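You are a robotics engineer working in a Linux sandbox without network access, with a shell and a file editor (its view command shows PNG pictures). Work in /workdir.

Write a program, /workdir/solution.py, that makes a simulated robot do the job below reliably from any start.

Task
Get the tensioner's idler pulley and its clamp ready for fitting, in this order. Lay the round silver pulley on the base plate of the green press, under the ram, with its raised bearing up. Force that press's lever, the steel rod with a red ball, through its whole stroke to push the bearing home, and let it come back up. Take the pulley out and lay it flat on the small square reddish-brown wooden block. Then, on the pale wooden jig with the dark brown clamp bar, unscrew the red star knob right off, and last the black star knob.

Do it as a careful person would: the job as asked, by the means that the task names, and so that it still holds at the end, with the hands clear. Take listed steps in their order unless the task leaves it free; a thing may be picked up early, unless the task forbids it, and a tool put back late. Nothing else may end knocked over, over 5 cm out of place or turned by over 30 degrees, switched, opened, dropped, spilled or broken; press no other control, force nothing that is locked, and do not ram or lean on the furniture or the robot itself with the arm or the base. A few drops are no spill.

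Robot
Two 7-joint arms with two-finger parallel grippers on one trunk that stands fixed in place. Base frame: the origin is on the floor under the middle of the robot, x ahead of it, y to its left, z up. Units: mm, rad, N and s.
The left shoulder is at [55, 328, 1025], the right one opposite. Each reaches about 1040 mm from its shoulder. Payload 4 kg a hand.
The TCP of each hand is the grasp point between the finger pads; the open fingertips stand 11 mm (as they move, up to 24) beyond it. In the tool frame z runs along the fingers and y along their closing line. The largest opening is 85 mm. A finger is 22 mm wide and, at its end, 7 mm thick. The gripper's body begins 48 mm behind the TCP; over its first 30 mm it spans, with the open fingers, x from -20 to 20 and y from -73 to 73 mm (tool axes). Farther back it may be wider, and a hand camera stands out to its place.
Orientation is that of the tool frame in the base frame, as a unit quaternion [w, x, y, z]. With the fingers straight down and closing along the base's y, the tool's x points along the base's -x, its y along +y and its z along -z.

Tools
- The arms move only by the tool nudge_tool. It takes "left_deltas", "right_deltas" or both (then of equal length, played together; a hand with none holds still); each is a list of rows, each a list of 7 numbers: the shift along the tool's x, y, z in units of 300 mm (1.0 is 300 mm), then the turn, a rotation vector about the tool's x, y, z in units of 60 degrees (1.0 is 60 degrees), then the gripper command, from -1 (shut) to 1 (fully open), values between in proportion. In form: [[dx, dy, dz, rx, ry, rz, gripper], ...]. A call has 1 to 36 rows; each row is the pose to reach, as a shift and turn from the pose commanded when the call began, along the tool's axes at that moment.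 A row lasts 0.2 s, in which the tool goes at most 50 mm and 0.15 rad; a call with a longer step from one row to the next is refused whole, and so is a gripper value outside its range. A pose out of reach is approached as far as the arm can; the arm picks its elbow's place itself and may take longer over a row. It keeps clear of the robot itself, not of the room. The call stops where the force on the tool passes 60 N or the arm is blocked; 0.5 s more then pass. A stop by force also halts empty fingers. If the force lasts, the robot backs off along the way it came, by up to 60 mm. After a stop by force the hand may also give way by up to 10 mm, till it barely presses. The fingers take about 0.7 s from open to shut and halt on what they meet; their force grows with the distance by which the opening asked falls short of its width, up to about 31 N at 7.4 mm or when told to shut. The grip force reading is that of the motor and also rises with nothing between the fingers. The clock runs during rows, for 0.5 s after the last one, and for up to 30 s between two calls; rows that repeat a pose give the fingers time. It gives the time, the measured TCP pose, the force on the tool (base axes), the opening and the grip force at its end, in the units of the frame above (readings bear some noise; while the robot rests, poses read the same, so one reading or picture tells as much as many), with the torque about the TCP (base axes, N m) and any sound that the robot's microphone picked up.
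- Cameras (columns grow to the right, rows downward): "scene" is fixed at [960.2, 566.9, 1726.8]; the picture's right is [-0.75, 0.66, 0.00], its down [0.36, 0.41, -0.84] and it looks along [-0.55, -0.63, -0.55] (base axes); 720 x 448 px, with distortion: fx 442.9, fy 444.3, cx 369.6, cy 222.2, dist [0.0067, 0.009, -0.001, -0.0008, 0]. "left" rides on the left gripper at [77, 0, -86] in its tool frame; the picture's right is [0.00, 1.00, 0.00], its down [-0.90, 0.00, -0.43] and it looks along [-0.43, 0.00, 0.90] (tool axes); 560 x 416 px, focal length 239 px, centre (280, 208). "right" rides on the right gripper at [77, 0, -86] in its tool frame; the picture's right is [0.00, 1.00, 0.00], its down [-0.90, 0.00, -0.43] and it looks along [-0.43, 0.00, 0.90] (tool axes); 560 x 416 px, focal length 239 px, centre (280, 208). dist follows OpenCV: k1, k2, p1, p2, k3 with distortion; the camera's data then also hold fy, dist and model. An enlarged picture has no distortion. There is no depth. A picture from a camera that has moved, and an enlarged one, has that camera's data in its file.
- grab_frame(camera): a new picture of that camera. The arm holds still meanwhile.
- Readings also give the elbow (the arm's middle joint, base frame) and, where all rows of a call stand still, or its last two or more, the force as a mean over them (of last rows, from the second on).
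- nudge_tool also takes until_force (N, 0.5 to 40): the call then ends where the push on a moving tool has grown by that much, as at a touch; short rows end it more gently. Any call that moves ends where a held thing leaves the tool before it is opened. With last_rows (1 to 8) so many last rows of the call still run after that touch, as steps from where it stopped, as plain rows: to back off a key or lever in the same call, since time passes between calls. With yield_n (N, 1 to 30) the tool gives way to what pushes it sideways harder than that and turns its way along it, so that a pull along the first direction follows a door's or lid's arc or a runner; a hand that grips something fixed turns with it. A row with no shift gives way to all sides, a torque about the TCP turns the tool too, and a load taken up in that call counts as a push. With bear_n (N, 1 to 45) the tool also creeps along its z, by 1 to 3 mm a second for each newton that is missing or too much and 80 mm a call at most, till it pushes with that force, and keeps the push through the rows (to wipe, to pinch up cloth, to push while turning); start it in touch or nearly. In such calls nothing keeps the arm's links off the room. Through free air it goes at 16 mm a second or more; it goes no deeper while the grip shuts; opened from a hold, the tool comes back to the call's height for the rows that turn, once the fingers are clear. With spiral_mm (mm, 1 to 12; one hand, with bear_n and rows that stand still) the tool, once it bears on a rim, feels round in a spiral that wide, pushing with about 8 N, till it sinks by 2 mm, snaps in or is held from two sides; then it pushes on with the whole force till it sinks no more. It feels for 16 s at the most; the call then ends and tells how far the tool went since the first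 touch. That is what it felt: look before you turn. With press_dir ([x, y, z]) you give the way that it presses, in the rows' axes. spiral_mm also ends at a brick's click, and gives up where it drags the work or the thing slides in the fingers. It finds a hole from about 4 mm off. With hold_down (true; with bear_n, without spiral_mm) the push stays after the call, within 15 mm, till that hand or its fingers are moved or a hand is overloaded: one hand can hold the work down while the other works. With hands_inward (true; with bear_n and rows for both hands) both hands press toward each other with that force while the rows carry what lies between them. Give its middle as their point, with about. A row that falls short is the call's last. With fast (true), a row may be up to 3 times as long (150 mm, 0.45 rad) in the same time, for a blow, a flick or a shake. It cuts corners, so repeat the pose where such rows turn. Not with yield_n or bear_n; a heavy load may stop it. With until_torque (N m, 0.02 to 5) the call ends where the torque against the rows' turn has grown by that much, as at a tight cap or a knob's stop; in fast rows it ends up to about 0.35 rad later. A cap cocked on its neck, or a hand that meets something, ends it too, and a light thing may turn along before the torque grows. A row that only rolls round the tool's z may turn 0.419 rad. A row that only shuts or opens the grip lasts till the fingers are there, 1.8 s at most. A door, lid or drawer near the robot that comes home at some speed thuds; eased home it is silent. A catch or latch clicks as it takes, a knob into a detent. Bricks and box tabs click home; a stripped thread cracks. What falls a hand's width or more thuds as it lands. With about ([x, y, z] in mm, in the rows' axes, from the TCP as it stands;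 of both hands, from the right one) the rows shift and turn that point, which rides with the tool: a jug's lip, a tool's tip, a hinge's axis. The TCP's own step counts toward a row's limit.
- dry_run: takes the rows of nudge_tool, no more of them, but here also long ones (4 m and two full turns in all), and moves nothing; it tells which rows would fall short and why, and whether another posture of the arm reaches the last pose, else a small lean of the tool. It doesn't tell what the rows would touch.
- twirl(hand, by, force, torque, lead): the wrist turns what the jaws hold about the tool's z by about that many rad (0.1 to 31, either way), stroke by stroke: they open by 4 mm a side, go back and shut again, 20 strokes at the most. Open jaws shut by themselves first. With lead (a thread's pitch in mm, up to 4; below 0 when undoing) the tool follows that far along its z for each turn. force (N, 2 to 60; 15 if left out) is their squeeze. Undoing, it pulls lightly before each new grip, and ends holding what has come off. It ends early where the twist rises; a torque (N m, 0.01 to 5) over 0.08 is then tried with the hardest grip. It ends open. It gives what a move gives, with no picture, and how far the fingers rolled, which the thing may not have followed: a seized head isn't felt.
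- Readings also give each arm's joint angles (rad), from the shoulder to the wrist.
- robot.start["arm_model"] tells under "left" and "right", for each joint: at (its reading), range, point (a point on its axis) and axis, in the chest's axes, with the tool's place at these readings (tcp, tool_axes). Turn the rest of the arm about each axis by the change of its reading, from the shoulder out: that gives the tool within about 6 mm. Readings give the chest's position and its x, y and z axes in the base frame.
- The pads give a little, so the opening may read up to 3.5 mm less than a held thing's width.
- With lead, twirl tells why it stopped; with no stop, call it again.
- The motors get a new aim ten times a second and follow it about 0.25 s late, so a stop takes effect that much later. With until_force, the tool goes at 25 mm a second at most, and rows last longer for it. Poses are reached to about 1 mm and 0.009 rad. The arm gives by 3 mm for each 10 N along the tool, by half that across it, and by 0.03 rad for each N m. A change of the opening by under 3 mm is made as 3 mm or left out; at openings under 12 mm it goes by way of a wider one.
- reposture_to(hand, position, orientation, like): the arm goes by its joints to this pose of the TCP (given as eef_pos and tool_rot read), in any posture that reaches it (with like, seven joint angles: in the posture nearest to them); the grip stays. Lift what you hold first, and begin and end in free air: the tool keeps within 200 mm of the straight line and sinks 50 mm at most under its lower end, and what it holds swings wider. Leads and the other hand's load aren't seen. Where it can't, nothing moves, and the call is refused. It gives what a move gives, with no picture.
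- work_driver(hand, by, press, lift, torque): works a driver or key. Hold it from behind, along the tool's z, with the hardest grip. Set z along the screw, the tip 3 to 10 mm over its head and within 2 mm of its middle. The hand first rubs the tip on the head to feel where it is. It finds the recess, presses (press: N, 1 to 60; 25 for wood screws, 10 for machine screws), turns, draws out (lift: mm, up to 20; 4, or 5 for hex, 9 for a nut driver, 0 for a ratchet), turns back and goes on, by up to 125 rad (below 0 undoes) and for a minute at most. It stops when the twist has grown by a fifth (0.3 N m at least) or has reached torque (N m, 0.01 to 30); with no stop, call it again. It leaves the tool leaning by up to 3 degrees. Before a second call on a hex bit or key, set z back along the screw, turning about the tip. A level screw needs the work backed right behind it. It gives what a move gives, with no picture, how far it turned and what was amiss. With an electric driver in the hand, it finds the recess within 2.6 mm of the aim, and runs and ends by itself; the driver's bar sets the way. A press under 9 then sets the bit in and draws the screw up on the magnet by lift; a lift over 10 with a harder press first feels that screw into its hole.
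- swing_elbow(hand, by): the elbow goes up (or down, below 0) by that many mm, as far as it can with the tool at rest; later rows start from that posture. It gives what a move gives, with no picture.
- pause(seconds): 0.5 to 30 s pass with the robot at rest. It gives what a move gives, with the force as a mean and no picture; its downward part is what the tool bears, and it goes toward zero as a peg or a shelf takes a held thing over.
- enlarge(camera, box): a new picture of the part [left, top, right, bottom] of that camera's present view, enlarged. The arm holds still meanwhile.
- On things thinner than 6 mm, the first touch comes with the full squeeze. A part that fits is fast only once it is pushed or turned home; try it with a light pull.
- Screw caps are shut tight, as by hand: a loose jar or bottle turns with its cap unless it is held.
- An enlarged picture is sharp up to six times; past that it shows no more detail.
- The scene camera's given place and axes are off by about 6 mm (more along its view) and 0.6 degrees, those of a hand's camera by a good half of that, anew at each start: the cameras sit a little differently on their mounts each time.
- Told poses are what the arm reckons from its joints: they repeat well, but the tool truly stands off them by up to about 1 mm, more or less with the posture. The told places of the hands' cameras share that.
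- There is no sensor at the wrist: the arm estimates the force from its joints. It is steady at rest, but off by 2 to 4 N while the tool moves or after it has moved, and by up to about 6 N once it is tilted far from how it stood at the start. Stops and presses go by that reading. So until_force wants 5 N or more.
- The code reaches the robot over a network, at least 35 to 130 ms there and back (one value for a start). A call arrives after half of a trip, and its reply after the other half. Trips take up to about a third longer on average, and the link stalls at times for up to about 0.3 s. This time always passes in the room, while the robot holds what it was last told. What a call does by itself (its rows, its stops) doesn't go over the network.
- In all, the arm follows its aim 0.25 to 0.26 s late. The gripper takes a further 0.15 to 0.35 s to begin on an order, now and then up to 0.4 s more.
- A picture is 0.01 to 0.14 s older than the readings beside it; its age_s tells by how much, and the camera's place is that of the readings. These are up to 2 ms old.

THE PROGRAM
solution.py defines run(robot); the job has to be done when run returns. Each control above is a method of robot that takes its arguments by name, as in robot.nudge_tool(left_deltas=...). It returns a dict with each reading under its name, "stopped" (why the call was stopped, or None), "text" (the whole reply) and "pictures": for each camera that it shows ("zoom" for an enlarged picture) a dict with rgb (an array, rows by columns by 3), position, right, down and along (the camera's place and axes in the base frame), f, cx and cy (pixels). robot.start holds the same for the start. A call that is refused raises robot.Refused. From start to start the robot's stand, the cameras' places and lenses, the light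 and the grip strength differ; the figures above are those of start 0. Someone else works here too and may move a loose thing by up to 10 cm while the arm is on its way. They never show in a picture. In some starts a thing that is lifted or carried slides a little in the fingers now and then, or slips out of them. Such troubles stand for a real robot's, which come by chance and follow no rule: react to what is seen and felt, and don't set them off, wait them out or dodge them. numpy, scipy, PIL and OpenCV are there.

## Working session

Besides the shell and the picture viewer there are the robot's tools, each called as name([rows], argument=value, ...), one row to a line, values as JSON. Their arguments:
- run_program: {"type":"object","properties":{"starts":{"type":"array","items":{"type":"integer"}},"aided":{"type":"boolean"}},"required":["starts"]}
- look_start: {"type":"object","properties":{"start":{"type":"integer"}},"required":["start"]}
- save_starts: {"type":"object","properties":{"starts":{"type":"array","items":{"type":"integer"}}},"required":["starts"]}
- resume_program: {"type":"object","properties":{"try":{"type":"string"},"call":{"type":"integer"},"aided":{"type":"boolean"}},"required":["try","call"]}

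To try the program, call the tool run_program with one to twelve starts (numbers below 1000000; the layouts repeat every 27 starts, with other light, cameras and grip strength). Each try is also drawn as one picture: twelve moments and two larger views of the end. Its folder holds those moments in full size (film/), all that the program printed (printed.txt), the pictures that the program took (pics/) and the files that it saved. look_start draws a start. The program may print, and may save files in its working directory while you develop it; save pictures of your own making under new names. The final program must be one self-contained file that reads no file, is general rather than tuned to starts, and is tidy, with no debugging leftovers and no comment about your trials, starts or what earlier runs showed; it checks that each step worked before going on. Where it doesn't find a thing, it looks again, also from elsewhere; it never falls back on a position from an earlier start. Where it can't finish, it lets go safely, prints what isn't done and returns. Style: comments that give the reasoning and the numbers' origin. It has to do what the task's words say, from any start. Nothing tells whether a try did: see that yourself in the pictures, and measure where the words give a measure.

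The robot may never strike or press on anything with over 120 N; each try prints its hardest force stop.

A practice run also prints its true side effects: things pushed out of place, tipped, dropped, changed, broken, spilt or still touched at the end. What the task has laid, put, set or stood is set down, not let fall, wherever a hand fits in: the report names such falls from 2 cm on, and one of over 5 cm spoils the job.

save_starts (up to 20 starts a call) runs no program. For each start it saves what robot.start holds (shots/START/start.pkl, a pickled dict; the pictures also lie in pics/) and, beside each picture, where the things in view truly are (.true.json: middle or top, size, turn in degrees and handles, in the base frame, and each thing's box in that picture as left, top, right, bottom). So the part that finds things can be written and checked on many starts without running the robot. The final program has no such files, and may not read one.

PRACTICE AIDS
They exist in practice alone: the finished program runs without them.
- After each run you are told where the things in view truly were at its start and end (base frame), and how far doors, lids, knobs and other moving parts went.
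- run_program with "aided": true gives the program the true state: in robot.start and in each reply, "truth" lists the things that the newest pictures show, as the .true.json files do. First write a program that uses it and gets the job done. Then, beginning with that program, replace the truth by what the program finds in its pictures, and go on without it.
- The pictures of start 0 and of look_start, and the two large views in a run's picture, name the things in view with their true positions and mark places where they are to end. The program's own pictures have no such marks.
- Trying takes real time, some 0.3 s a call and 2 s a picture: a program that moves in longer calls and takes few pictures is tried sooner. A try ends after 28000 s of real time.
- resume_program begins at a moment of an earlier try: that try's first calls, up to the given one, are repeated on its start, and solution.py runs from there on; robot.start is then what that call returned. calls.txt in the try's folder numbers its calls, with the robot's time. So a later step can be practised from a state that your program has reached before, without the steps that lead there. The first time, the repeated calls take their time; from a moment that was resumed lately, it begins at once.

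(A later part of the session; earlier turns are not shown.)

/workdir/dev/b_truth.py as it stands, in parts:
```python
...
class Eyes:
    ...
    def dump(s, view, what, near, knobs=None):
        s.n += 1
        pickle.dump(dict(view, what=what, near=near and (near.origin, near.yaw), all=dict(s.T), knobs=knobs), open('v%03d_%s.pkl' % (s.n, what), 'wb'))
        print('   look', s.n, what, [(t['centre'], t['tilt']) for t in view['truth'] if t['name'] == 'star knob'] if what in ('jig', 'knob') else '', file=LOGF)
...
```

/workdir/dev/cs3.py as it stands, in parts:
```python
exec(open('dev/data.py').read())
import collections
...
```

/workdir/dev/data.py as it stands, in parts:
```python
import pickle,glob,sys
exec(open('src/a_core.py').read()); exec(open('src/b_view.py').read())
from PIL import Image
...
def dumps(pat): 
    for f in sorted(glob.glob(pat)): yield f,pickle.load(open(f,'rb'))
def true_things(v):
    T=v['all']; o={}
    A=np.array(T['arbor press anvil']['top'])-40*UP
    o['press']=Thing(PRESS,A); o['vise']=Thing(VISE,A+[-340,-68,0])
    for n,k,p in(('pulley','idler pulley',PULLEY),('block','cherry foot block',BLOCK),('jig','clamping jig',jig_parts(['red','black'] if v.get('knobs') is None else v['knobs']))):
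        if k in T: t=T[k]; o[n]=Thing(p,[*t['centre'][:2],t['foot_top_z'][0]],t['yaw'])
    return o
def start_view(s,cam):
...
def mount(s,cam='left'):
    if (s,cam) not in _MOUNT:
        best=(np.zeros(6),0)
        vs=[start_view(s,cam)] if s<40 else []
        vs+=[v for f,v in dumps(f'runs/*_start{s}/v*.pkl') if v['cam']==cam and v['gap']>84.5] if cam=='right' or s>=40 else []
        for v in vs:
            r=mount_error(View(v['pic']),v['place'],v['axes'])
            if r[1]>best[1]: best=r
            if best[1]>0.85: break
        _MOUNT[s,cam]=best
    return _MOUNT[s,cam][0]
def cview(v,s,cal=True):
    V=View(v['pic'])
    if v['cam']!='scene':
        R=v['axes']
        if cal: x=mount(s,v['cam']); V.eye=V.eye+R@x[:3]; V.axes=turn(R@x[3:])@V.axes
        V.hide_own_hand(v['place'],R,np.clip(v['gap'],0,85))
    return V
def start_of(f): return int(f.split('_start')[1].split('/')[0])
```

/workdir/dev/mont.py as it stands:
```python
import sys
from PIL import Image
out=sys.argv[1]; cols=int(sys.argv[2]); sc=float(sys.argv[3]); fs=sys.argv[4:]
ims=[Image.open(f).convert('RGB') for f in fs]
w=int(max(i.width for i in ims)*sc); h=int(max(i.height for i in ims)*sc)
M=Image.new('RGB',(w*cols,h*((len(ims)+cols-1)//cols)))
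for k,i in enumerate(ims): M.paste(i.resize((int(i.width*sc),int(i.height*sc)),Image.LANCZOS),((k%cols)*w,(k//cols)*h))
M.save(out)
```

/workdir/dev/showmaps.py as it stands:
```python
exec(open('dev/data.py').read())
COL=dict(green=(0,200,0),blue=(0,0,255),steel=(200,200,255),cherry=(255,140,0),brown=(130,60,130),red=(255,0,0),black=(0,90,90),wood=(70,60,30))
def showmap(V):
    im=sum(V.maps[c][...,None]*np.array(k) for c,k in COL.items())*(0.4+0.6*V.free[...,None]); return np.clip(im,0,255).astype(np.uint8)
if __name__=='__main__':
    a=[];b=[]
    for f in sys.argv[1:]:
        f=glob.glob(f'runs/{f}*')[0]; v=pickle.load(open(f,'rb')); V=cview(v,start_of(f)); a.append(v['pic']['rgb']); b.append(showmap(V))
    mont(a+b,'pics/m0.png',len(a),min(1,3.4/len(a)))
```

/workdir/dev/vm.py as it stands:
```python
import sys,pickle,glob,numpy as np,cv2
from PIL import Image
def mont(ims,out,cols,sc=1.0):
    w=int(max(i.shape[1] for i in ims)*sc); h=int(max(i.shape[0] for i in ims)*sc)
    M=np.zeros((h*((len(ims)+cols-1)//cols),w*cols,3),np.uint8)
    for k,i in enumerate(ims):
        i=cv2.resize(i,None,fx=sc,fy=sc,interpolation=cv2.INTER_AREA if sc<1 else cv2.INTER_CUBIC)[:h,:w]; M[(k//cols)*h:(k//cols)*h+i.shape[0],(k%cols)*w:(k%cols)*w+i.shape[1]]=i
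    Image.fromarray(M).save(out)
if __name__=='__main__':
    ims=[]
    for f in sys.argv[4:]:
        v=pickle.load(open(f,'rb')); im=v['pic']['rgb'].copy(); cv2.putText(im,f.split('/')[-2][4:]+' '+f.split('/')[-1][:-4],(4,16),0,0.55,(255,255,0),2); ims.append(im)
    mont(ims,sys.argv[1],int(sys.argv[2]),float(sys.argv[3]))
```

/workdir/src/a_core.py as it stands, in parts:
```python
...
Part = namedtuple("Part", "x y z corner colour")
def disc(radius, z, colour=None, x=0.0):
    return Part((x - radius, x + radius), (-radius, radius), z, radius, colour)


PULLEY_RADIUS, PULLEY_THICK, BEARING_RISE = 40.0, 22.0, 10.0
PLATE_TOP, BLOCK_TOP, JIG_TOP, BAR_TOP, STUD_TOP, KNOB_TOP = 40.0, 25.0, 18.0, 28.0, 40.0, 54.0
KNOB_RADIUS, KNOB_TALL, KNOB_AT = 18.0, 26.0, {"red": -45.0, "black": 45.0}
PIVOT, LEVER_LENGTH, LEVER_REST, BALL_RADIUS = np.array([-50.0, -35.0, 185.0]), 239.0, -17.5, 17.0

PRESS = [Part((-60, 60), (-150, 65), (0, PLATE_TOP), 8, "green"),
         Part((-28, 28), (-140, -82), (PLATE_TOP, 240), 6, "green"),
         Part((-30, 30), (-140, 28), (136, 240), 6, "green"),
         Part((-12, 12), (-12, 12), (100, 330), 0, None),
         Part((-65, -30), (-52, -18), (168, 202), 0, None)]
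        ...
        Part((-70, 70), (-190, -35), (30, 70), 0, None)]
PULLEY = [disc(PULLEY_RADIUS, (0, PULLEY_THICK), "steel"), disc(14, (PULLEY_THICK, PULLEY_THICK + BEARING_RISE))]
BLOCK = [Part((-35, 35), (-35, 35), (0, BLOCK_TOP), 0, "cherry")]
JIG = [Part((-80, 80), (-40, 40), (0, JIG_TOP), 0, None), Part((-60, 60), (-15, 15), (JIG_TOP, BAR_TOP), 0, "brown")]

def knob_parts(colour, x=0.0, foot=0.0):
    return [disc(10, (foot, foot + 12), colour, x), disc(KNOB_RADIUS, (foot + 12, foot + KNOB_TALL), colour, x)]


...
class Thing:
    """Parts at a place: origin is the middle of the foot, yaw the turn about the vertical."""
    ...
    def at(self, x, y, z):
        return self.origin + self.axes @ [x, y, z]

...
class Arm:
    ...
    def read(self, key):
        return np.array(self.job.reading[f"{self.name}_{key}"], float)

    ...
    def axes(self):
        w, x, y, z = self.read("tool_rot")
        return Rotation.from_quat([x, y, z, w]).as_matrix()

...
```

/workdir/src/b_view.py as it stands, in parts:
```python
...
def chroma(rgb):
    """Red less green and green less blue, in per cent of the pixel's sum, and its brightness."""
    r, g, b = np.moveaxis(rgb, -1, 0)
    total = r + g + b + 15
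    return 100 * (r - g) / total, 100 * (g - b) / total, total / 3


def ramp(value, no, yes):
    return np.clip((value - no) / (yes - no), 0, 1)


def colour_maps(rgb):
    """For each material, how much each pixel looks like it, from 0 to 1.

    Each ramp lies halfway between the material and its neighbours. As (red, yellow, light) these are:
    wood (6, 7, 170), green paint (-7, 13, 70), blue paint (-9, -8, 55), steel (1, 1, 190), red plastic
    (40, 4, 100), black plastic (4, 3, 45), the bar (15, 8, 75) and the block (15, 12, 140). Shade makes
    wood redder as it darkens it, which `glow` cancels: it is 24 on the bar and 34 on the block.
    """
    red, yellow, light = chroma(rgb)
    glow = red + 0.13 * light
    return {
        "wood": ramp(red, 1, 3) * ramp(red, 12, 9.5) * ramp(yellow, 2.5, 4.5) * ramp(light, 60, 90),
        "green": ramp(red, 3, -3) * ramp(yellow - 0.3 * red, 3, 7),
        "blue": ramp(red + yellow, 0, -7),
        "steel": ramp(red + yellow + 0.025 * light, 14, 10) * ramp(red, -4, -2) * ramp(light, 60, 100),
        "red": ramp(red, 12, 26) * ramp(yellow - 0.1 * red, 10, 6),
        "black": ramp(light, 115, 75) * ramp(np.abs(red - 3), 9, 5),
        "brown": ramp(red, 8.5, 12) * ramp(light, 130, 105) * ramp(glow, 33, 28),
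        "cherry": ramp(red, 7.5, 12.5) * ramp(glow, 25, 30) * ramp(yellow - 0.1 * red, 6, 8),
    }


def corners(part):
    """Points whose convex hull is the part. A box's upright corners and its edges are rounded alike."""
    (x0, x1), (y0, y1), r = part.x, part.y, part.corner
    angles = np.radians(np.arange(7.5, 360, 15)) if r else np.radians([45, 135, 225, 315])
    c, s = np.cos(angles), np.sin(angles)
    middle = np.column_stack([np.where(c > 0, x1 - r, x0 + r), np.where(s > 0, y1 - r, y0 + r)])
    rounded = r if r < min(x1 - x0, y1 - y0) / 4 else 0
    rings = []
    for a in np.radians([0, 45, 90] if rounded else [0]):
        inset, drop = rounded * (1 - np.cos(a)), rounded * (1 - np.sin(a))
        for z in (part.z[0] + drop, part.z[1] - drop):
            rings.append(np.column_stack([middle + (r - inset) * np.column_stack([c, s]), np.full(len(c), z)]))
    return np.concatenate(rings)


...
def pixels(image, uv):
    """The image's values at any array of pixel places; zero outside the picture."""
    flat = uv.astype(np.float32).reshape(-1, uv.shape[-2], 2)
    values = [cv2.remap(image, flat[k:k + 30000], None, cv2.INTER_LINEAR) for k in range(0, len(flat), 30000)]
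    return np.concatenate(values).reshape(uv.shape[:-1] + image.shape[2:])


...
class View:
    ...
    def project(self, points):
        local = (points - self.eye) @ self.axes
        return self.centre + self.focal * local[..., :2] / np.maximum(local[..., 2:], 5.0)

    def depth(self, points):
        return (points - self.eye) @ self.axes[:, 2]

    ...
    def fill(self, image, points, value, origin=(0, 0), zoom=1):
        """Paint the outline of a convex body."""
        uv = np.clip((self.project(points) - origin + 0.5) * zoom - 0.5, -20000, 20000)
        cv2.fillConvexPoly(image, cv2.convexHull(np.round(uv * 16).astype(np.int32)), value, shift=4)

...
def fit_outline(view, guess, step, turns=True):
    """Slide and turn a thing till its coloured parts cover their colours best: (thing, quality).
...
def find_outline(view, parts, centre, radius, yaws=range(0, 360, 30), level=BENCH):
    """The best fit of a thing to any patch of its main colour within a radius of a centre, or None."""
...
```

View /workdir/pics/m0.png

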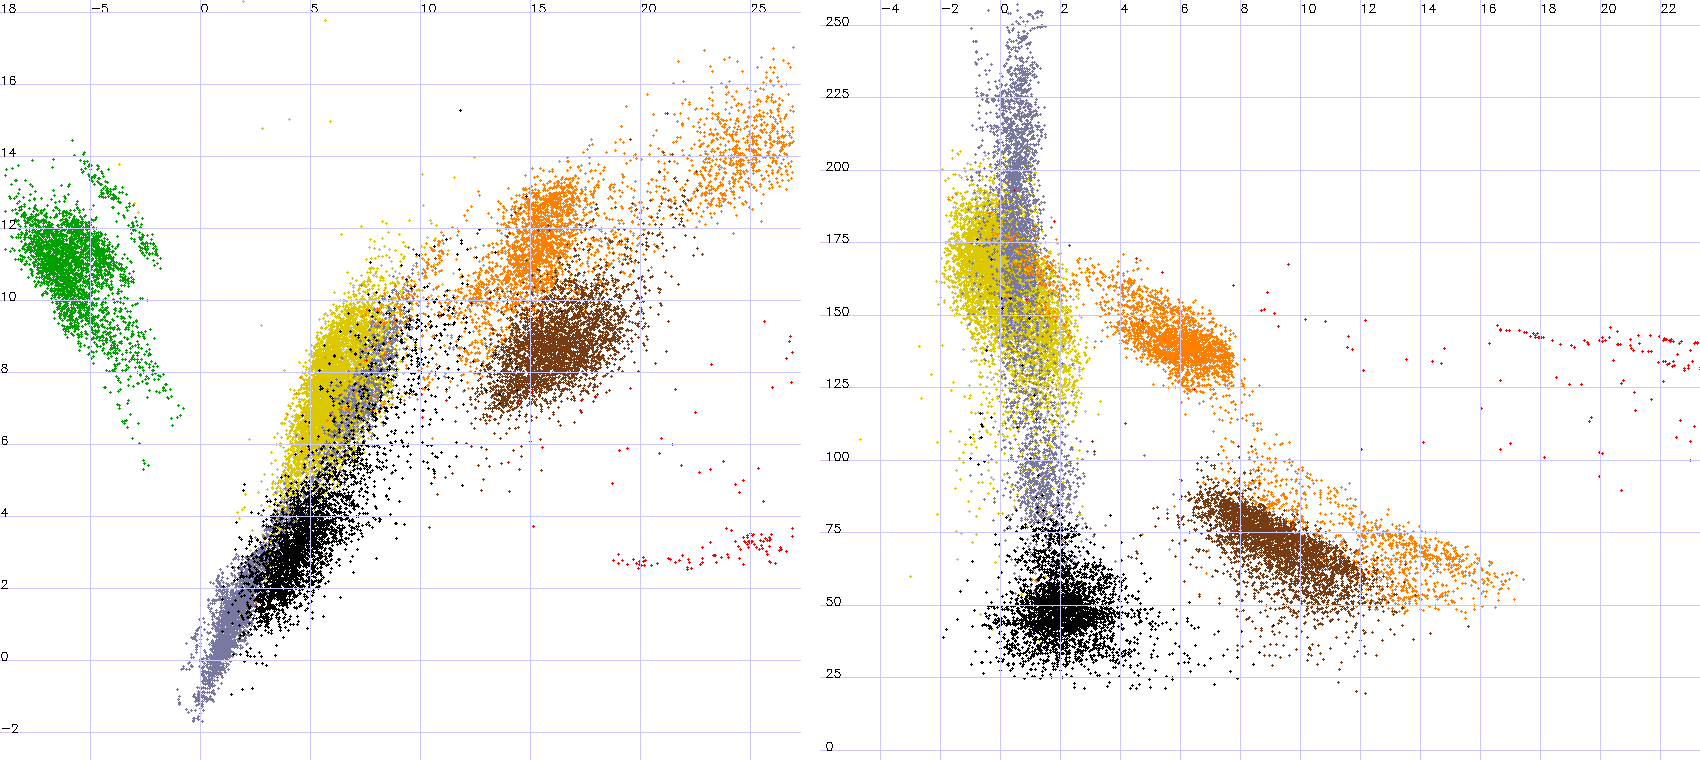

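```bash
cd /workdir && python - <<'E'
s=open('src/b_view.py').read()
a=s.index('def colour_maps'); b=s.index('def corners')
s=s[:a]+'''def colour_maps(rgb):
    """For each material, how much each pixel looks like it, from 0 to 1.

    Each ramp lies halfway between the material and its neighbours. As (red, yellow, light) these are:
    wood (6, 7, 170), green paint (-7, 12, 70), blue paint (-9, -8, 55), steel (1, 1, 190), red plastic
    (40, 4, 100), black plastic (4, 3, 45), the bar (16, 9, 70) and the block (15, 12, 140).
    Glare pales a colour but keeps its hue, so `warm` is the hue's lead over that of wood.
    Shade deepens a colour as it darkens it, which `glow` cancels: it is 25 on the bar and 34 on the block.
    """
    red, yellow, light = chroma(rgb)
    warm, glow = red - 0.8 * yellow, red + 0.13 * light
    reddish = ramp(warm + 0.03 * light, 6, 8.5) * ramp(yellow, 2, 5)
    scarlet = ramp(red - 2.2 * yellow, 1, 8) * ramp(red, 6, 12)
    return {
        "wood": ramp(np.abs(warm), 5, 3) * ramp(yellow, 1.5, 3.5) * ramp(light, 60, 90),
        "green": ramp(warm, -3, -8) * ramp(yellow, 0, 4),
        "blue": ramp(red + yellow, 0, -7),
        "steel": ramp(red + yellow + 0.025 * light, 14, 10) * ramp(red, -4, -2) * ramp(light, 60, 100),
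        "red": scarlet,
        "black": ramp(light, 120, 80) * ramp(np.abs(warm - 1), 7, 3),
        "brown": reddish * (1 - scarlet) * ramp(glow, 33, 28),
        "cherry": reddish * (1 - scarlet) * ramp(glow, 25, 29),
    }


'''+s[b:]
open('src/b_view.py','w').write(s)
E
python dev/showmaps.py 014_start31/v007 014_start31/v009 014_start31/v010 014_start9/v005 014_start17/v012 >/dev/null; cp pics/m0.png pics/m1.png; python dev/showmaps.py 013_start5/v021 013_start7/v004 013_start7/v025 014_start26/v004 014_start35/v011; python dev/mont.py pics/m0.png 1 1 pics/m1.png pics/m0.png
```

```text
(no output)
```

View /workdir/pics/m0.png

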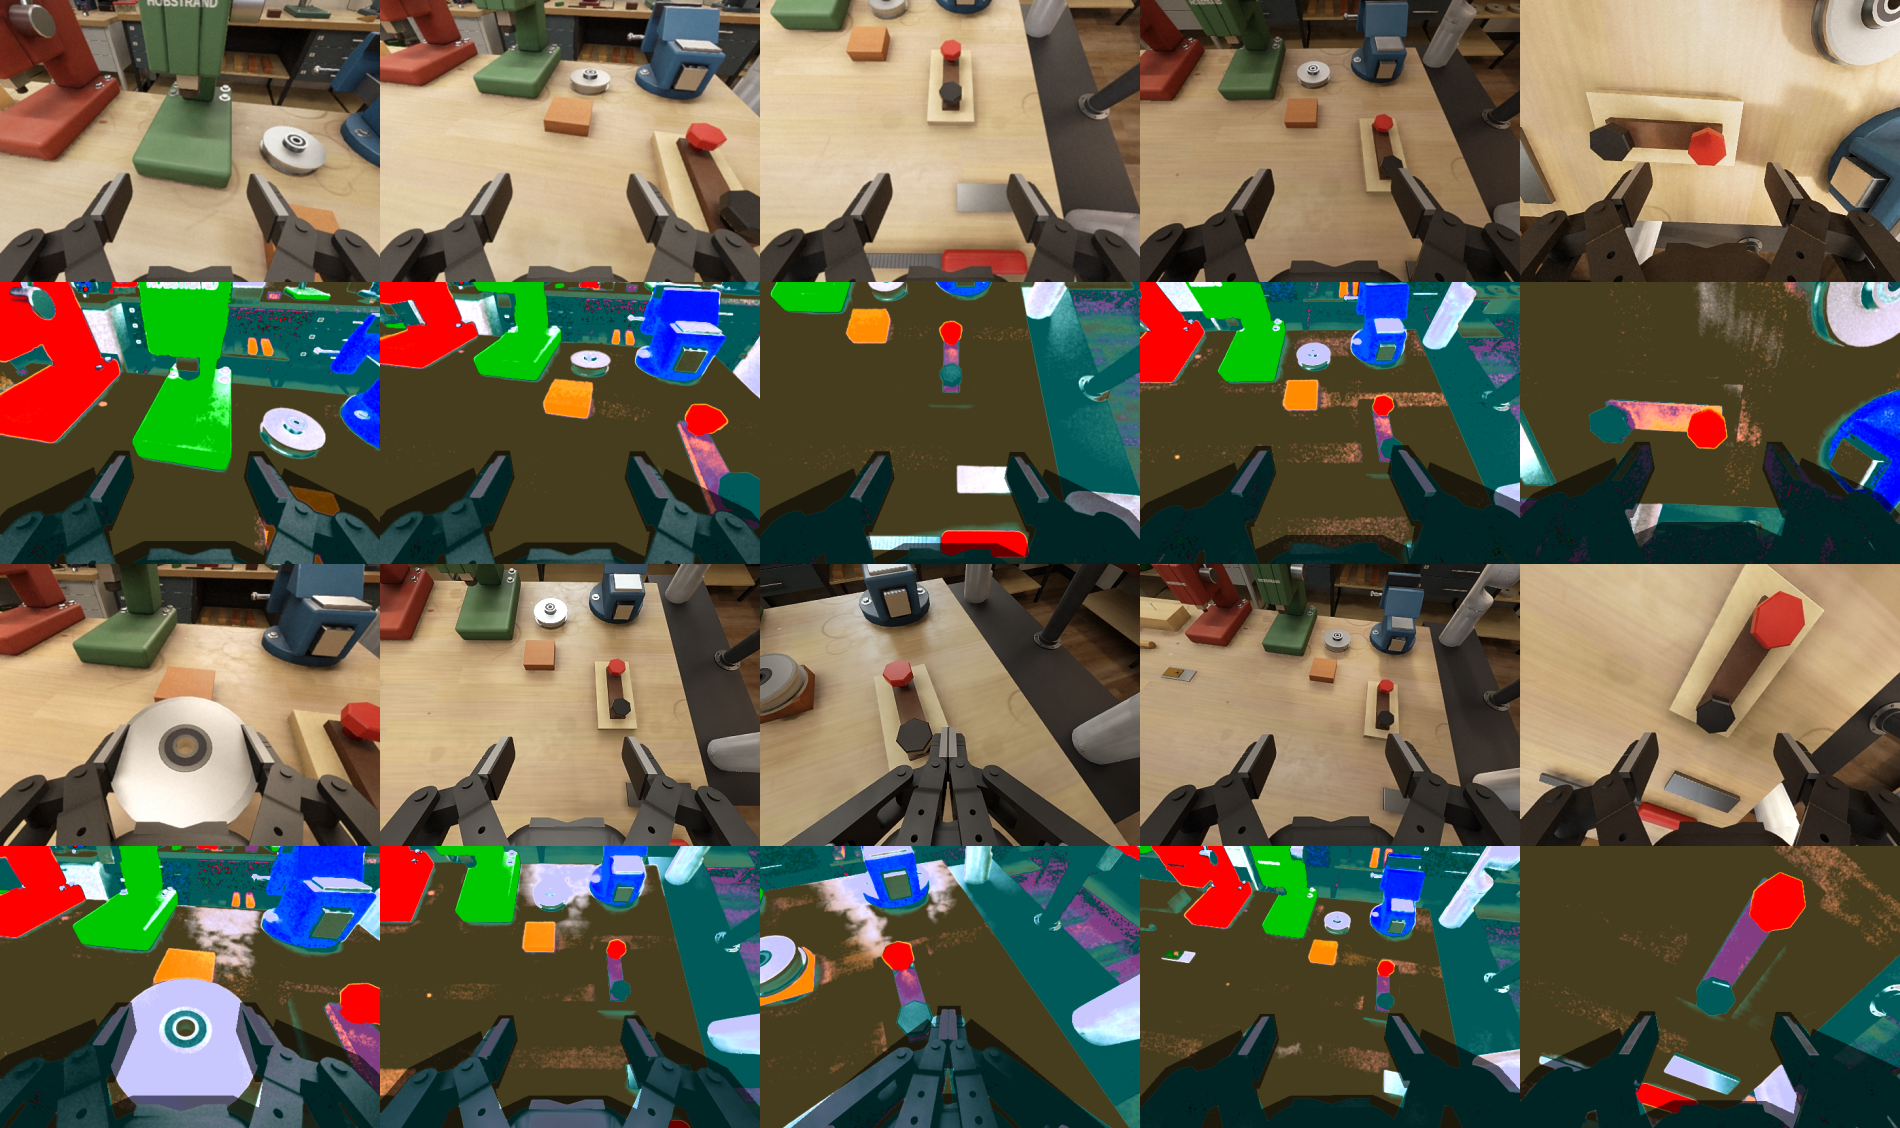

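```bash
cd /workdir && python - <<'E'
s=open('src/b_view.py').read()
s=s.replace("ramp(warm + 0.03 * light, 6, 8.5)","ramp(warm + 0.03 * light, 6.5, 9)").replace('''"brown": reddish * (1 - scarlet) * ramp(glow, 33, 28),''','''"brown": reddish * (1 - scarlet) * ramp(light, 135, 110),''')
open('src/b_view.py','w').write(s)
s=open('dev/data.py').read()
s=s.replace("""        vs=[start_view(s,cam)] if s<40 else []
        vs+=[v for f,v in dumps(f'runs/*_start{s}/v*.pkl') if v['cam']==cam and v['gap']>84.5] if cam=='right' or s>=40 else []
""","""        vs=[v for f,v in dumps(f'runs/*_start{s}/v*.pkl') if v['cam']==cam and v['gap']>84.5 and 'place' in v] if cam=='right' or s>=40 else []
        vs=vs[::-1]+[start_view(s,cam)] if s<40 else vs
""")
open('dev/data.py','w').write(s)
E
cat > dev/dims.py <<'E'
exec(open('dev/data.py').read())
def load(kinds):
    D=[]
    for f,v in dumps('runs/014_*/v*.pkl'):
        if v['what'] in kinds: V=cview(v,start_of(f)); D.append((V,true_things(v),{c:(2*m-1)*V.free for c,m in V.maps.items()}))
    return D
def total(D,name,parts):
    parts=sorted(parts,key=lambda p:p.z); H=[corners(p) for p in parts]; S=0
    for V,T,G in D:
        t=T[name]; lab=np.zeros(V.free.shape,np.uint8); d=max(V.depth(t.origin),120)
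        for k,h in enumerate(H,1): V.fill(lab,t.origin+h@t.axes.T,k)
        S+=sum(G[p.colour][lab==k].sum() for k,p in enumerate(parts,1))*d/200
    return S
def fit(D,name,make,x):
    x=np.array(x,float); best=total(D,name,make(*x))
    for step in(2,1,.5):
        for _ in range(4):
            ch=0
            for i in range(len(x)):
                for sg in(1,-1):
                    while 1:
                        y=x.copy(); y[i]+=sg*step; s=total(D,name,make(*y))
                        if s>best: best,x,ch=s,y,1
                        else: break
            if not ch: break
    print(name,x,flush=True)
if sys.argv[1]=='a':
    D=load(('press','survey','pulley','block'))[::2]
    fit(D,'press',lambda w,y0,y1,h,r,cw,c0,c1,hw,h1,hz,ht:[Part((-w,w),(y0,y1),(0,h),r,'green'),Part((-cw,cw),(c0,c1),(30,ht),6,'green'),Part((-hw,hw),(c0,h1),(hz,ht),6,'green')],[60,-150,65,40,8,28,-140,-82,30,28,136,240])
    D=load(('survey','overview','block'))[::2]
    fit(D,'vise',lambda r,h,w,y0,y1,z1,jw,j0,j1,z2,m0,m1,m2:[disc(r,(0,h),'blue'),Part((-w,w),(y0,y1),(10,z1),0,'blue'),Part((-jw,jw),(j0,j1),(z1-5,z2),0,'blue'),Part((-jw,jw),(m0,m1),(m2,z2),0,'blue')],[77,15,40,-40,85,90,52,-35,20,132,-150,-105,40])
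else:
    D=load(('jig','block'))
    def mk(l,w,z,k0,k1,hr,r,s0,s1):
        o=[Part((-l,l),(-w,w),(18,z),0,'brown')]
        for c,x in(('red',k0),('black',k1)): o+=[disc(hr,(z,s0),c,x),disc(r,(s0,s1),c,x)]
        return o
    fit(D,'jig',mk,[60,15,28,-45,45,10,18,40,54])
    fit(D,'block',lambda a,b,c,d,h:[Part((a,b),(c,d),(0,h),0,'cherry')],[-35,35,-35,35,25])
E
(python dev/dims.py a > /tmp/a.txt &  python dev/dims.py b > /tmp/b.txt; wait); cat /tmp/a.txt /tmp/b.txt
```

```text
press [  64.  -136.    69.    38.     7.    30.  -147.5  -77.    36.    28.5  132.   249.5]
vise [ 70.   15.5  35.5 -59.   79.   79.   57.  -73.  -16.  116.  -95.  -95.   36.5]
jig [ 57.5  13.5  27.  -44.5  45.    9.   17.   40.   52.5]
block [-34.5  33.5 -30.5  33.5  24.5]
```

```bash
cd /workdir && cat > dev/ov.py <<'E'
exec(open('dev/data.py').read())
def overlay(v,V,things,Z=2):
    im=cv2.resize(v['pic']['rgb'],None,fx=Z,fy=Z,interpolation=cv2.INTER_CUBIC); im=(255*(im/255.)**0.7).astype(np.uint8)
    for t in things:
        for p in t.parts:
            pts=t.origin+corners(p)@t.axes.T
            if V.depth(pts).min()>5: cv2.polylines(im,[cv2.convexHull(((V.project(pts)+.5)*Z).astype(np.int32))],True,(255,255,0) if p.colour else (255,0,255),1)
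    return im
if __name__=='__main__':
    P2=[Part((-64,64),(-150,69),(0,38),7,'green'),Part((-30,30),(-147,-77),(30,250),6,'green'),Part((-36,36),(-147,28.5),(132,250),6,'green')]
    ims=[]
    for f,crop in (('014_start10/v005',(0,0,560,230)),('014_start10/v007',(0,0,560,300)),('014_start26/v001',(230,200,720,448)),('013_start5/v001',(170,130,500,400))):
        f=glob.glob(f'runs/{f}*')[0]; v=pickle.load(open(f,'rb'))
        if 'arbor press anvil' not in v['all']: v['all']['arbor press anvil']={'top':[730,-10,940]}
        V=cview(v,start_of(f)); T=true_things(v)
        if v['cam']=='scene': t,q=find_outline(V,BLOCK,[600,0],600); V.eye=V.eye-(t.origin-T['block'].origin)
        im=overlay(v,V,[Thing(P2,T['press'].origin),T['vise'],T['block']]); ims.append(im[2*crop[1]:2*crop[3],2*crop[0]:2*crop[2]])
    mont(ims,'pics/m0.png',2,0.85)
E
python dev/ov.py
```

```text
(no output)
```

View /workdir/pics/m0.png

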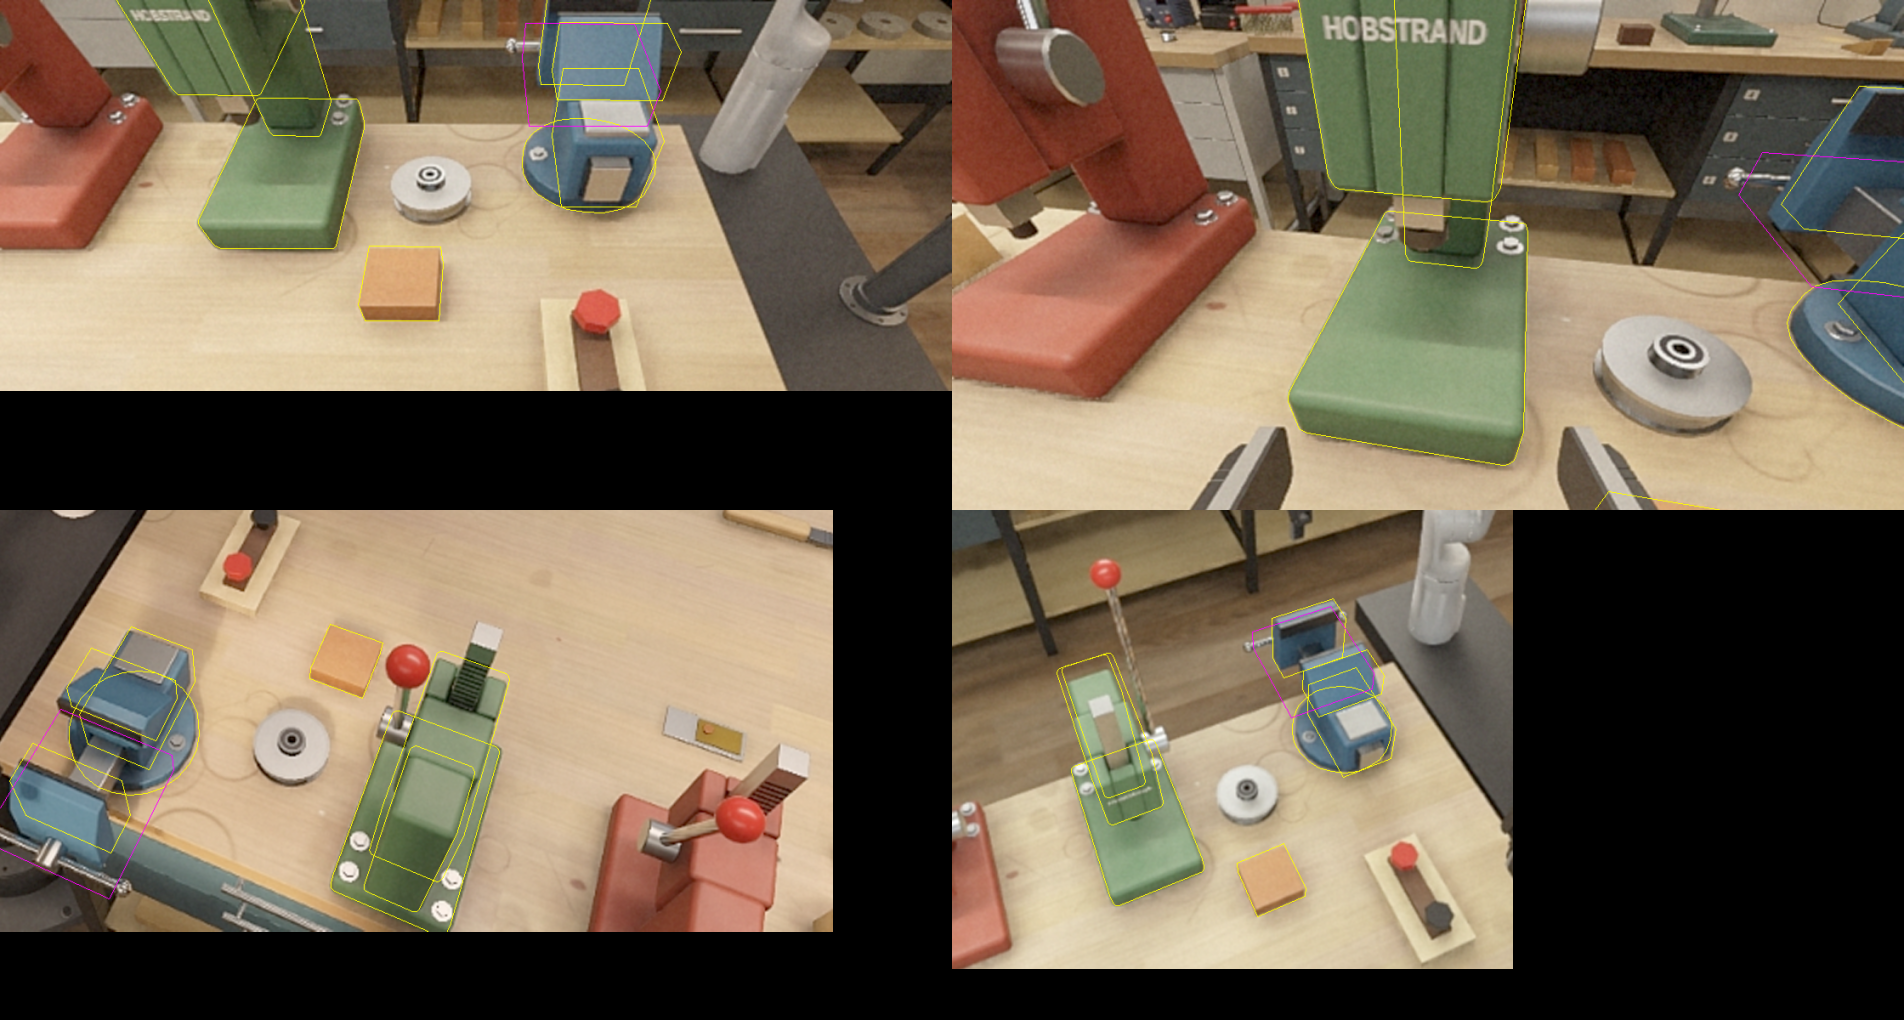

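```bash
cd /workdir && python - <<'E'
s=open('src/a_core.py').read()
a=s.index('PRESS = ['); b=s.index('PULLEY = [')
s=s[:a]+'''PRESS = [Part((-63.5, 63.5), (-148, 68.5), (0, PLATE_TOP), 8, "green"),
         Part((-30, 30), (-145, -80), (PLATE_TOP, 245), 6, "green"),
         Part((-35, 35), (-145, 28), (134, 245), 6, "green"),
         Part((-12, 12), (-12, 12), (100, 330), 0, None),
         Part((-65, -30), (-52, -18), (168, 202), 0, None)]
LEVER = [Part((-56, -44), (-75, -30), (200, 310), 5, None), Part((-67, -33), (-124, -65), (310, 430), 15, None)]
VISE = [disc(73, (0, 16), "blue"),
        Part((-37, 37), (-55, 80), (10, 82), 0, "blue"),
        Part((-54, 54), (-60, -12), (78, 125), 0, "blue"),
        Part((-54, 54), (-160, -115), (36, 125), 0, "blue"),
        Part((-85, 85), (-195, -170), (35, 65), 0, None)]
'''+s[b:]
s=s.replace('Part((-60, 60), (-15, 15), (JIG_TOP, BAR_TOP), 0, "brown")','Part((-59, 59), (-14, 14), (JIG_TOP, BAR_TOP), 0, "brown")')
s=s.replace("= 18.0, 26.0, {","= 17.5, 25.0, {").replace("28.0, 40.0, 54.0","28.0, 40.0, 53.0").replace("disc(10, (foot","disc(9, (foot")
open('src/a_core.py','w').write(s)
E
cat > dev/t7.py <<'E'
exec(open('dev/data.py').read())
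def err(t,T,sym=360): return np.r_[(t.origin-T.origin)[:2],(t.yaw-T.yaw+sym/2)%sym-sym/2] if t else np.full(3,np.nan)
R={}
for s in (31,9,17,26,10,12,15,20,27,28,35,39)[int(sys.argv[1])::2]:
  for f,v in dumps(f'runs/014_start{s}/v*.pkl'):
    w=v['what']; n=int(f.split('/v')[1][:3])
    if 'arbor press anvil' not in v['all']: v['all']['arbor press anvil']={'top':[730,-10,940]}
    T=true_things(v); V=cview(v,s)
    def note(k,t,q,sym=360): R.setdefault('%02d %s %s'%(n,w,k),[]).append([s,*err(t,T[k],sym),q])
    if w in('overview','survey','startscene'):
        p,q=find_outline(V,PRESS,[650,0],500,range(-60,61,30)); note('press',p,q)
    if w in('overview','survey'): note('vise',*find_outline(V,VISE,[450,-100],500,range(-60,61,30)))
    if w=='press': p2,q=fit_outline(V,p,2.0); note('press',p2,q)
    if w in('overview','survey','block'): note('block',*find_outline(V,BLOCK,T['press'].origin,450,(0,30,60)),90)
    if w in('overview','survey','jig'):
        t,q=find_outline(V,T['jig'].parts,T['press'].origin,550); note('jig',t,q)
        if n>10 and t:
            c='black' if n==11 else 'red'; k0=t.at(KNOB_AT[c],0,BAR_TOP); T['k0']=T['k1']=Thing([],T['jig'].at(KNOB_AT[c],0,BAR_TOP))
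            note('k0',Thing([],k0),q); note('k1',*fit_outline(V,Thing(knob_parts(c),k0),2.0,False))
pickle.dump(R,open('/tmp/r%s.pkl'%sys.argv[1],'wb'))
E
cat > dev/t7s.py <<'E'
import pickle,numpy as np
np.set_printoptions(precision=1,suppress=True)
A,B=[pickle.load(open(f'/tmp/r{k}.pkl','rb')) for k in(0,1)]
for k in A:
    X=np.array(A[k]+B.get(k,[])); e=X[:,1:4]; i=X[:,4].argmin()
    print('%-22s'%k,'mean',np.nanmean(e,0),'sd',np.nanstd(e,0),'max',np.nanmax(np.abs(e),0),'q med %.2f min %.2f (%d)'%(np.median(X[:,4]),X[i,4],X[i,0]),'lost',np.isnan(e[:,0]).sum())
E
(python dev/t7.py 0 &  python dev/t7.py 1; wait); python dev/t7s.py
```

```text
01 startscene press    mean [ 0.1  3.2 -0.2] sd [ 9.6 16.4  0.5] max [14.5 33.4  1.2] q med 0.85 min 0.79 (20) lost 0
04 overview press      mean [ 0.4  2.6 -0.4] sd [2.7 4.5 0.4] max [ 5.2 13.   1. ] q med 0.90 min 0.89 (39) lost 0
04 overview vise       mean [ 0.8 -2.8 -2.6] sd [1.9 4.1 1.1] max [ 4.3 11.1  4.6] q med 0.62 min 0.53 (20) lost 0
04 overview block      mean [0.1 0.4 1.2] sd [1.5 3.2 2.2] max [2.6 8.9 7.2] q med 0.89 min 0.25 (17) lost 0
04 overview jig        mean [0.3 0.9 0. ] sd [1.5 1.6 0.5] max [2.5 3.4 0.9] q med 0.75 min 0.65 (35) lost 0
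05 survey press        mean [-0.4  2.2 -0.4] sd [2.2 2.6 0.2] max [3.7 7.9 0.7] q med 0.95 min 0.94 (20) lost 0
05 survey vise         mean [-0.  -1.3 -2.1] sd [1.6 2.3 0.5] max [2.5 5.  3.1] q med 0.70 min 0.65 (17) lost 0
05 survey block        mean [-0.   0.1  0.7] sd [1.4 2.  1.6] max [2.4 5.8 4.5] q med 0.91 min 0.26 (17) lost 0
05 survey jig          mean [0.5 0.7 0.5] sd [1.1 0.9 0.3] max [2.2 2.4 0.9] q med 0.83 min 0.77 (39) lost 0
06 press press         mean [0.2 1.9 0.3] sd [1.  0.9 0.2] max [2.5 4.1 0.6] q med 0.00 min 0.00 (31) lost 0
07 press press         mean [-0.   1.8  0.2] sd [1.  0.7 0.2] max [2.7 3.4 0.5] q med 0.90 min 0.88 (15) lost 0
09 block block         mean [ -8.4 -26.5  -0. ] sd [27. 85.  1.] max [ 97.7 308.3   2.9] q med 0.92 min 0.49 (17) lost 0
10 jig jig             mean [-0.1  0.7  0.2] sd [1.  1.1 0.4] max [1.9 3.2 0.9] q med 0.83 min 0.79 (27) lost 0
11 jig jig             mean [-0.4  0.4 -0.2] sd [0.8 0.6 0.2] max [2.  1.6 0.8] q med 0.92 min 0.90 (10) lost 0
11 jig k0              mean [-0.3  0.4  0. ] sd [0.8 0.6 0. ] max [1.4 1.6 0. ] q med 0.92 min 0.90 (10) lost 0
11 jig k1              mean [ 0.  -0.4  0. ] sd [0.9 0.9 0. ] max [1.9 2.6 0. ] q med 0.88 min 0.73 (28) lost 0
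12 jig jig             mean [0.1 0.5 0.5] sd [1.  1.1 0.3] max [2.  2.9 1.1] q med 0.89 min 0.75 (15) lost 0
12 jig k0              mean [0.5 0.5 0. ] sd [0.9 1.1 0. ] max [2.1 2.9 0. ] q med 0.89 min 0.75 (15) lost 0
12 jig k1              mean [0.8 0.4 0. ] sd [1.  1.1 0. ] max [2.6 2.6 0. ] q med 0.98 min 0.96 (17) lost 0
```

```bash
cd /workdir && python dev/showmaps.py 014_start17/v004 014_start17/v005 014_start17/v009 014_start17/v008 >/dev/null
```

```text
(no output)
```

View /workdir/pics/m0.png

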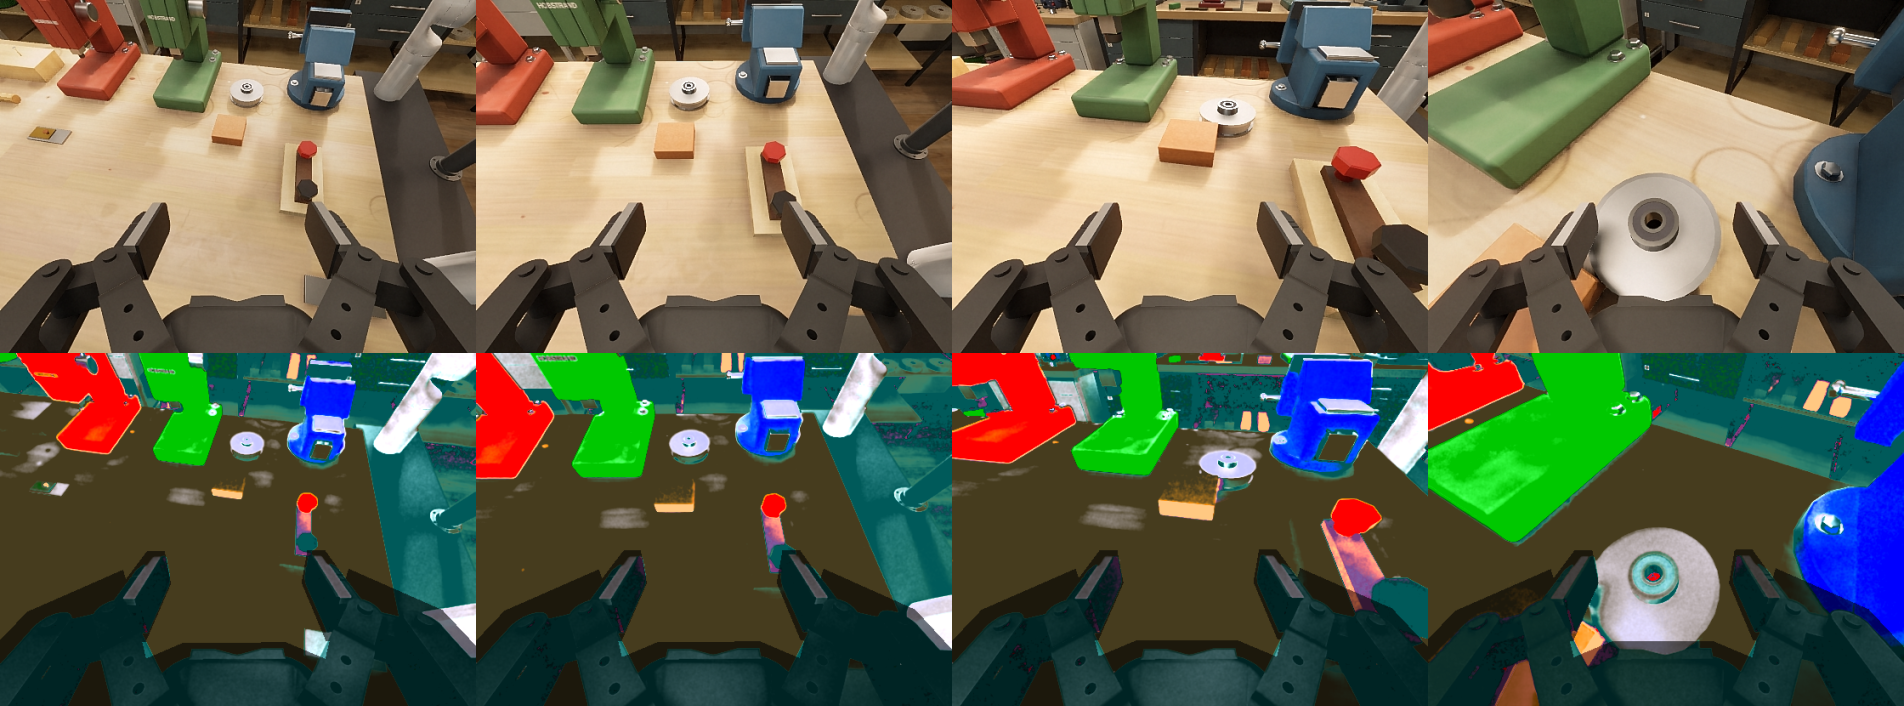

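```bash
cd /workdir && cat > dev/cs5.py <<'E'
exec(open('dev/data.py').read())
B=[];W=[];names=[]
for f,v in [*dumps('runs/014_*/v00[459]*.pkl'),*dumps('runs/014_*/v010*.pkl'),*dumps('runs/013_*/v002*.pkl'),*dumps('runs/013_start5/v021*.pkl')]:
    if 'arbor press anvil' not in v['all']: v['all']['arbor press anvil']={'top':[730,-10,940]}
    V=cview(v,start_of(f)); T=true_things(v); b=T['block']
    P=np.array([b.at(x,y,25) for x in range(-28,29,4) for y in range(-26,29 if '021' not in f else 0,4)])
    Q=np.array([b.at(x,y,0) for x in range(-110,200,4) for y in range(-60,200,4) if (abs(x)>55 or y>50) and (y>0 or 0) and not(x>60 and y<-30)])
    Q=Q[(V.depth(Q)>20)]
    def get(P):
        uv=V.project(P)[None]; ok=pixels(V.free,uv)[0]>0.99; return np.column_stack(chroma(pixels(V.rgb,uv)[0][ok]))
    a,c=get(P),get(Q); c=c[c[:,2]>110]
    if len(a)>30 and len(c)>30: B.append(a); W.append(c); names.append(f[9:-4])
for a in(-.8,-.6,-.4,-.2,0,.3):
    o=[]
    for k in(0.02,.03,.04,.05,.06,.07,.08,.1):
        w=np.array([1,a,k]); lo=np.array([np.percentile(x@w,20) for x in B]); hi=np.array([np.percentile(x@w,95) for x in W]); o.append('%.1f/%.1f'%(lo.min(),hi.max()))
    print(a,o)
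w=np.array([1,-.2,.06]); lo=np.array([np.percentile(x@w,20) for x in B]); hi=np.array([np.percentile(x@w,95) for x in W])
for i in lo.argsort()[:5]: print(names[i],lo[i].round(1),hi[i].round(1),np.median(B[i],0),np.median(W[i],0))
for i in hi.argsort()[-3:]: print(names[i],lo[i].round(1),hi[i].round(1))
print(np.median(lo),np.median([np.median(x@w) for x in W]))
E
python dev/cs5.py
```

```text
-0.8 ['3.2/5.4', '4.9/7.6', '6.7/9.9', '8.5/12.2', '10.3/14.5', '12.1/16.8', '13.9/19.1', '17.5/23.7']
-0.6 ['5.0/6.2', '6.8/7.8', '8.6/9.9', '10.4/12.2', '12.2/14.4', '14.0/16.8', '15.8/19.1', '19.3/23.7']
-0.4 ['6.9/7.5', '8.7/9.1', '10.5/10.7', '12.3/12.4', '14.1/14.4', '15.9/16.7', '17.7/19.0', '21.3/23.7']
-0.2 ['8.8/8.8', '10.6/10.4', '12.4/12.0', '14.2/13.7', '16.0/15.6', '17.8/17.5', '19.6/19.4', '23.1/23.6']
0 ['10.7/10.2', '12.5/11.8', '14.3/13.4', '16.1/15.2', '17.9/17.1', '19.7/19.0', '21.5/20.9', '25.0/24.8']
0.3 ['13.6/12.7', '15.3/14.2', '17.1/15.8', '18.9/17.6', '20.7/19.4', '22.5/21.3', '24.3/23.2', '27.6/27.1']
start17/v010_jig 16.0 15.0 [  7.85   9.75 176.51] [  5.02   6.86 180.97]
start17/v004_overview 16.8 14.7 [  9.28  10.07 164.9 ] [  5.35   7.43 172.07]
start17/v009_block 16.9 14.9 [  9.01   9.3  166.21] [  5.75   7.28 170.05]
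start17/v005_survey 17.0 14.7 [  9.71  10.24 162.89] [  5.52   7.29 170.4 ]
start20/v009_block 17.4 14.9 [  9.96   7.98 159.72] [  5.66   7.18 171.3 ]
start26/v004_overview 21.4 15.5
start26/v005_survey 21.6 15.5
start26/v010_jig 21.8 15.6
20.704699829101564 14.492683181762695
```

```bash
cd /workdir && grep -n "twirl" -B1 -A2 runs/013_start3/log.txt | grep -v look | grep -v '^--' | cut -c1-230 | head -24; grep -n "left the tool" -B4 -A6 runs/013_start2/log.txt | cut -c1-260
```

```text
91:189.2 r twirl 0  [419.4 115.6 957.4] F [ 2.  -0.1  1. ] gap 52.4 q [ 0.6  0.8 -0.6  1.1  0.4  1.4  1.6] ['fingers rolled: -4.992', 'strokes: 4']
93-190.2 r nudge 2  [420.  114.7 956.1] F [1.4 0.3 0.2] gap 56.4 q [ 0.6  0.8 -0.6  1.1  0.4  1.4  1.6] 
94:228.6 r twirl 0  [419.9 114.7 958.2] F [0.4 0.2 0.5] gap 52.4 q [ 0.7  0.7 -0.3  1.1  0.2  1.3  0.4] ['fingers rolled: -4.992', 'strokes: 3']
96-230.1 r nudge 2  [420.7 115.1 955.7] F [-0.4 -0.9 -0.2] gap 56.4 q [ 0.7  0.7 -0.3  1.1  0.2  1.3  0.5] 
97:258.1 r twirl 0  [418.9 113.4 957.2] F [ 0.5  0.1 -0.5] gap 52.4 q [ 0.6  0.8 -0.7  1.1  0.5  1.4  2.1] ['fingers rolled: -4.992', 'strokes: 3']
98-   TRUE clamping jig [419.0, 159.0, 920.0] 90.0 0
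100-259.1 r nudge 2  [420.7 115.3 955.7] F [-0.3 -0.4  0.1] gap 56.4 q [ 0.6  0.8 -0.7  1.1  0.5  1.4  2.1] 
101:296.7 r twirl 0  [417.5 113.6 958.2] F [-1.1 -1.2  0. ] gap 52.4 q [ 0.7  0.7 -0.4  1.1  0.3  1.3  0.9] ['fingers rolled: -4.992', 'strokes: 3']
102-   TRUE clamping jig [419.0, 159.0, 920.0] 89.0 0
104-298.2 r nudge 2  [420.9 115.2 955.6] F [0.5 0.3 0.8] gap 56.4 q [ 0.7  0.7 -0.4  1.1  0.3  1.3  0.9] 
105:326.4 r twirl 0  [418.9 114.7 957.3] F [0.1 1.5 0.9] gap 52.4 q [ 0.5  0.8 -0.8  1.1  0.6  1.4  2.6] ['fingers rolled: -4.992', 'strokes: 3']
106-   TRUE clamping jig [420.0, 160.0, 920.0] 90.0 0
108-327.4 r nudge 2  [420.5 115.4 956.4] F [ 1.5 -0.6  0.9] gap 56.4 q [ 0.5  0.8 -0.8  1.1  0.6  1.4  2.6] 
109:365.1 r twirl 0  [420.  115.  957.6] F [-0.4 -1.5  0.1] gap 52.4 q [ 0.6  0.8 -0.5  1.1  0.4  1.4  1.4] ['fingers rolled: -4.992', 'strokes: 3']
111-366.6 r nudge 2  [420.5 114.7 956.2] F [-0.3 -2.2  0.2] gap 56.4 q [ 0.6  0.8 -0.5  1.1  0.4  1.4  1.4] 
112:405.6 r twirl 0  [419.8 114.  958.4] F [0.6 0.7 0.4] gap 52.4 q [ 0.8  0.7 -0.2  1.1  0.1  1.3  0.3] ['fingers rolled: -4.992', 'strokes: 4']
113-   TRUE clamping jig [420.0, 159.0, 920.0] 90.0 0
115-407.1 r nudge 2  [420.  115.2 956.4] F [ 1.4  0.1 -0.7] gap 56.4 q [ 0.8  0.7 -0.2  1.1  0.2  1.3  0.3] 
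116:416.6 r twirl 0  [418.8 113.6 962.6] F [ 0.5 -0.6 -1.3] gap 36.3 q [ 0.5  0.8 -0.9  1.1  0.6  1.4  2.8] ['fingers rolled: -2.793', 'strokes: 2', 'stopped: it has come off its thread and is still held']
118-417.4 r nudge 1  [418.5 113.3 975. ] F [ 0.3 -0.1  0.7] gap 36.3 q [ 0.5  0.8 -0.9  1.1  0.6  1.5  2.8] 
139:486.5 l twirl 0  [417.2 204.5 958.1] F [-1.2  1.6 -0.6] gap 53.6 q [ 0.4  0.3  0.1  1.9 -0.   1.  -1.9] ['fingers rolled: -4.992', 'strokes: 4']
140-   TRUE clamping jig [419.0, 160.0, 920.0] 91.0 0
142-487.5 l nudge 2  [420.4 204.4 955.8] F [-1.3  1.4 -0.8] gap 56.7 q [ 0.4  0.3  0.1  1.9 -0.   1.  -1.9] 
143:525.3 l twirl 0  [418.9 205.4 958.4] F [-0.4  0.9  0.8] gap 53.6 q [ 0.2  0.3 -0.1  1.8  0.   1.  -0.6] ['fingers rolled: -4.992', 'strokes: 3']
```

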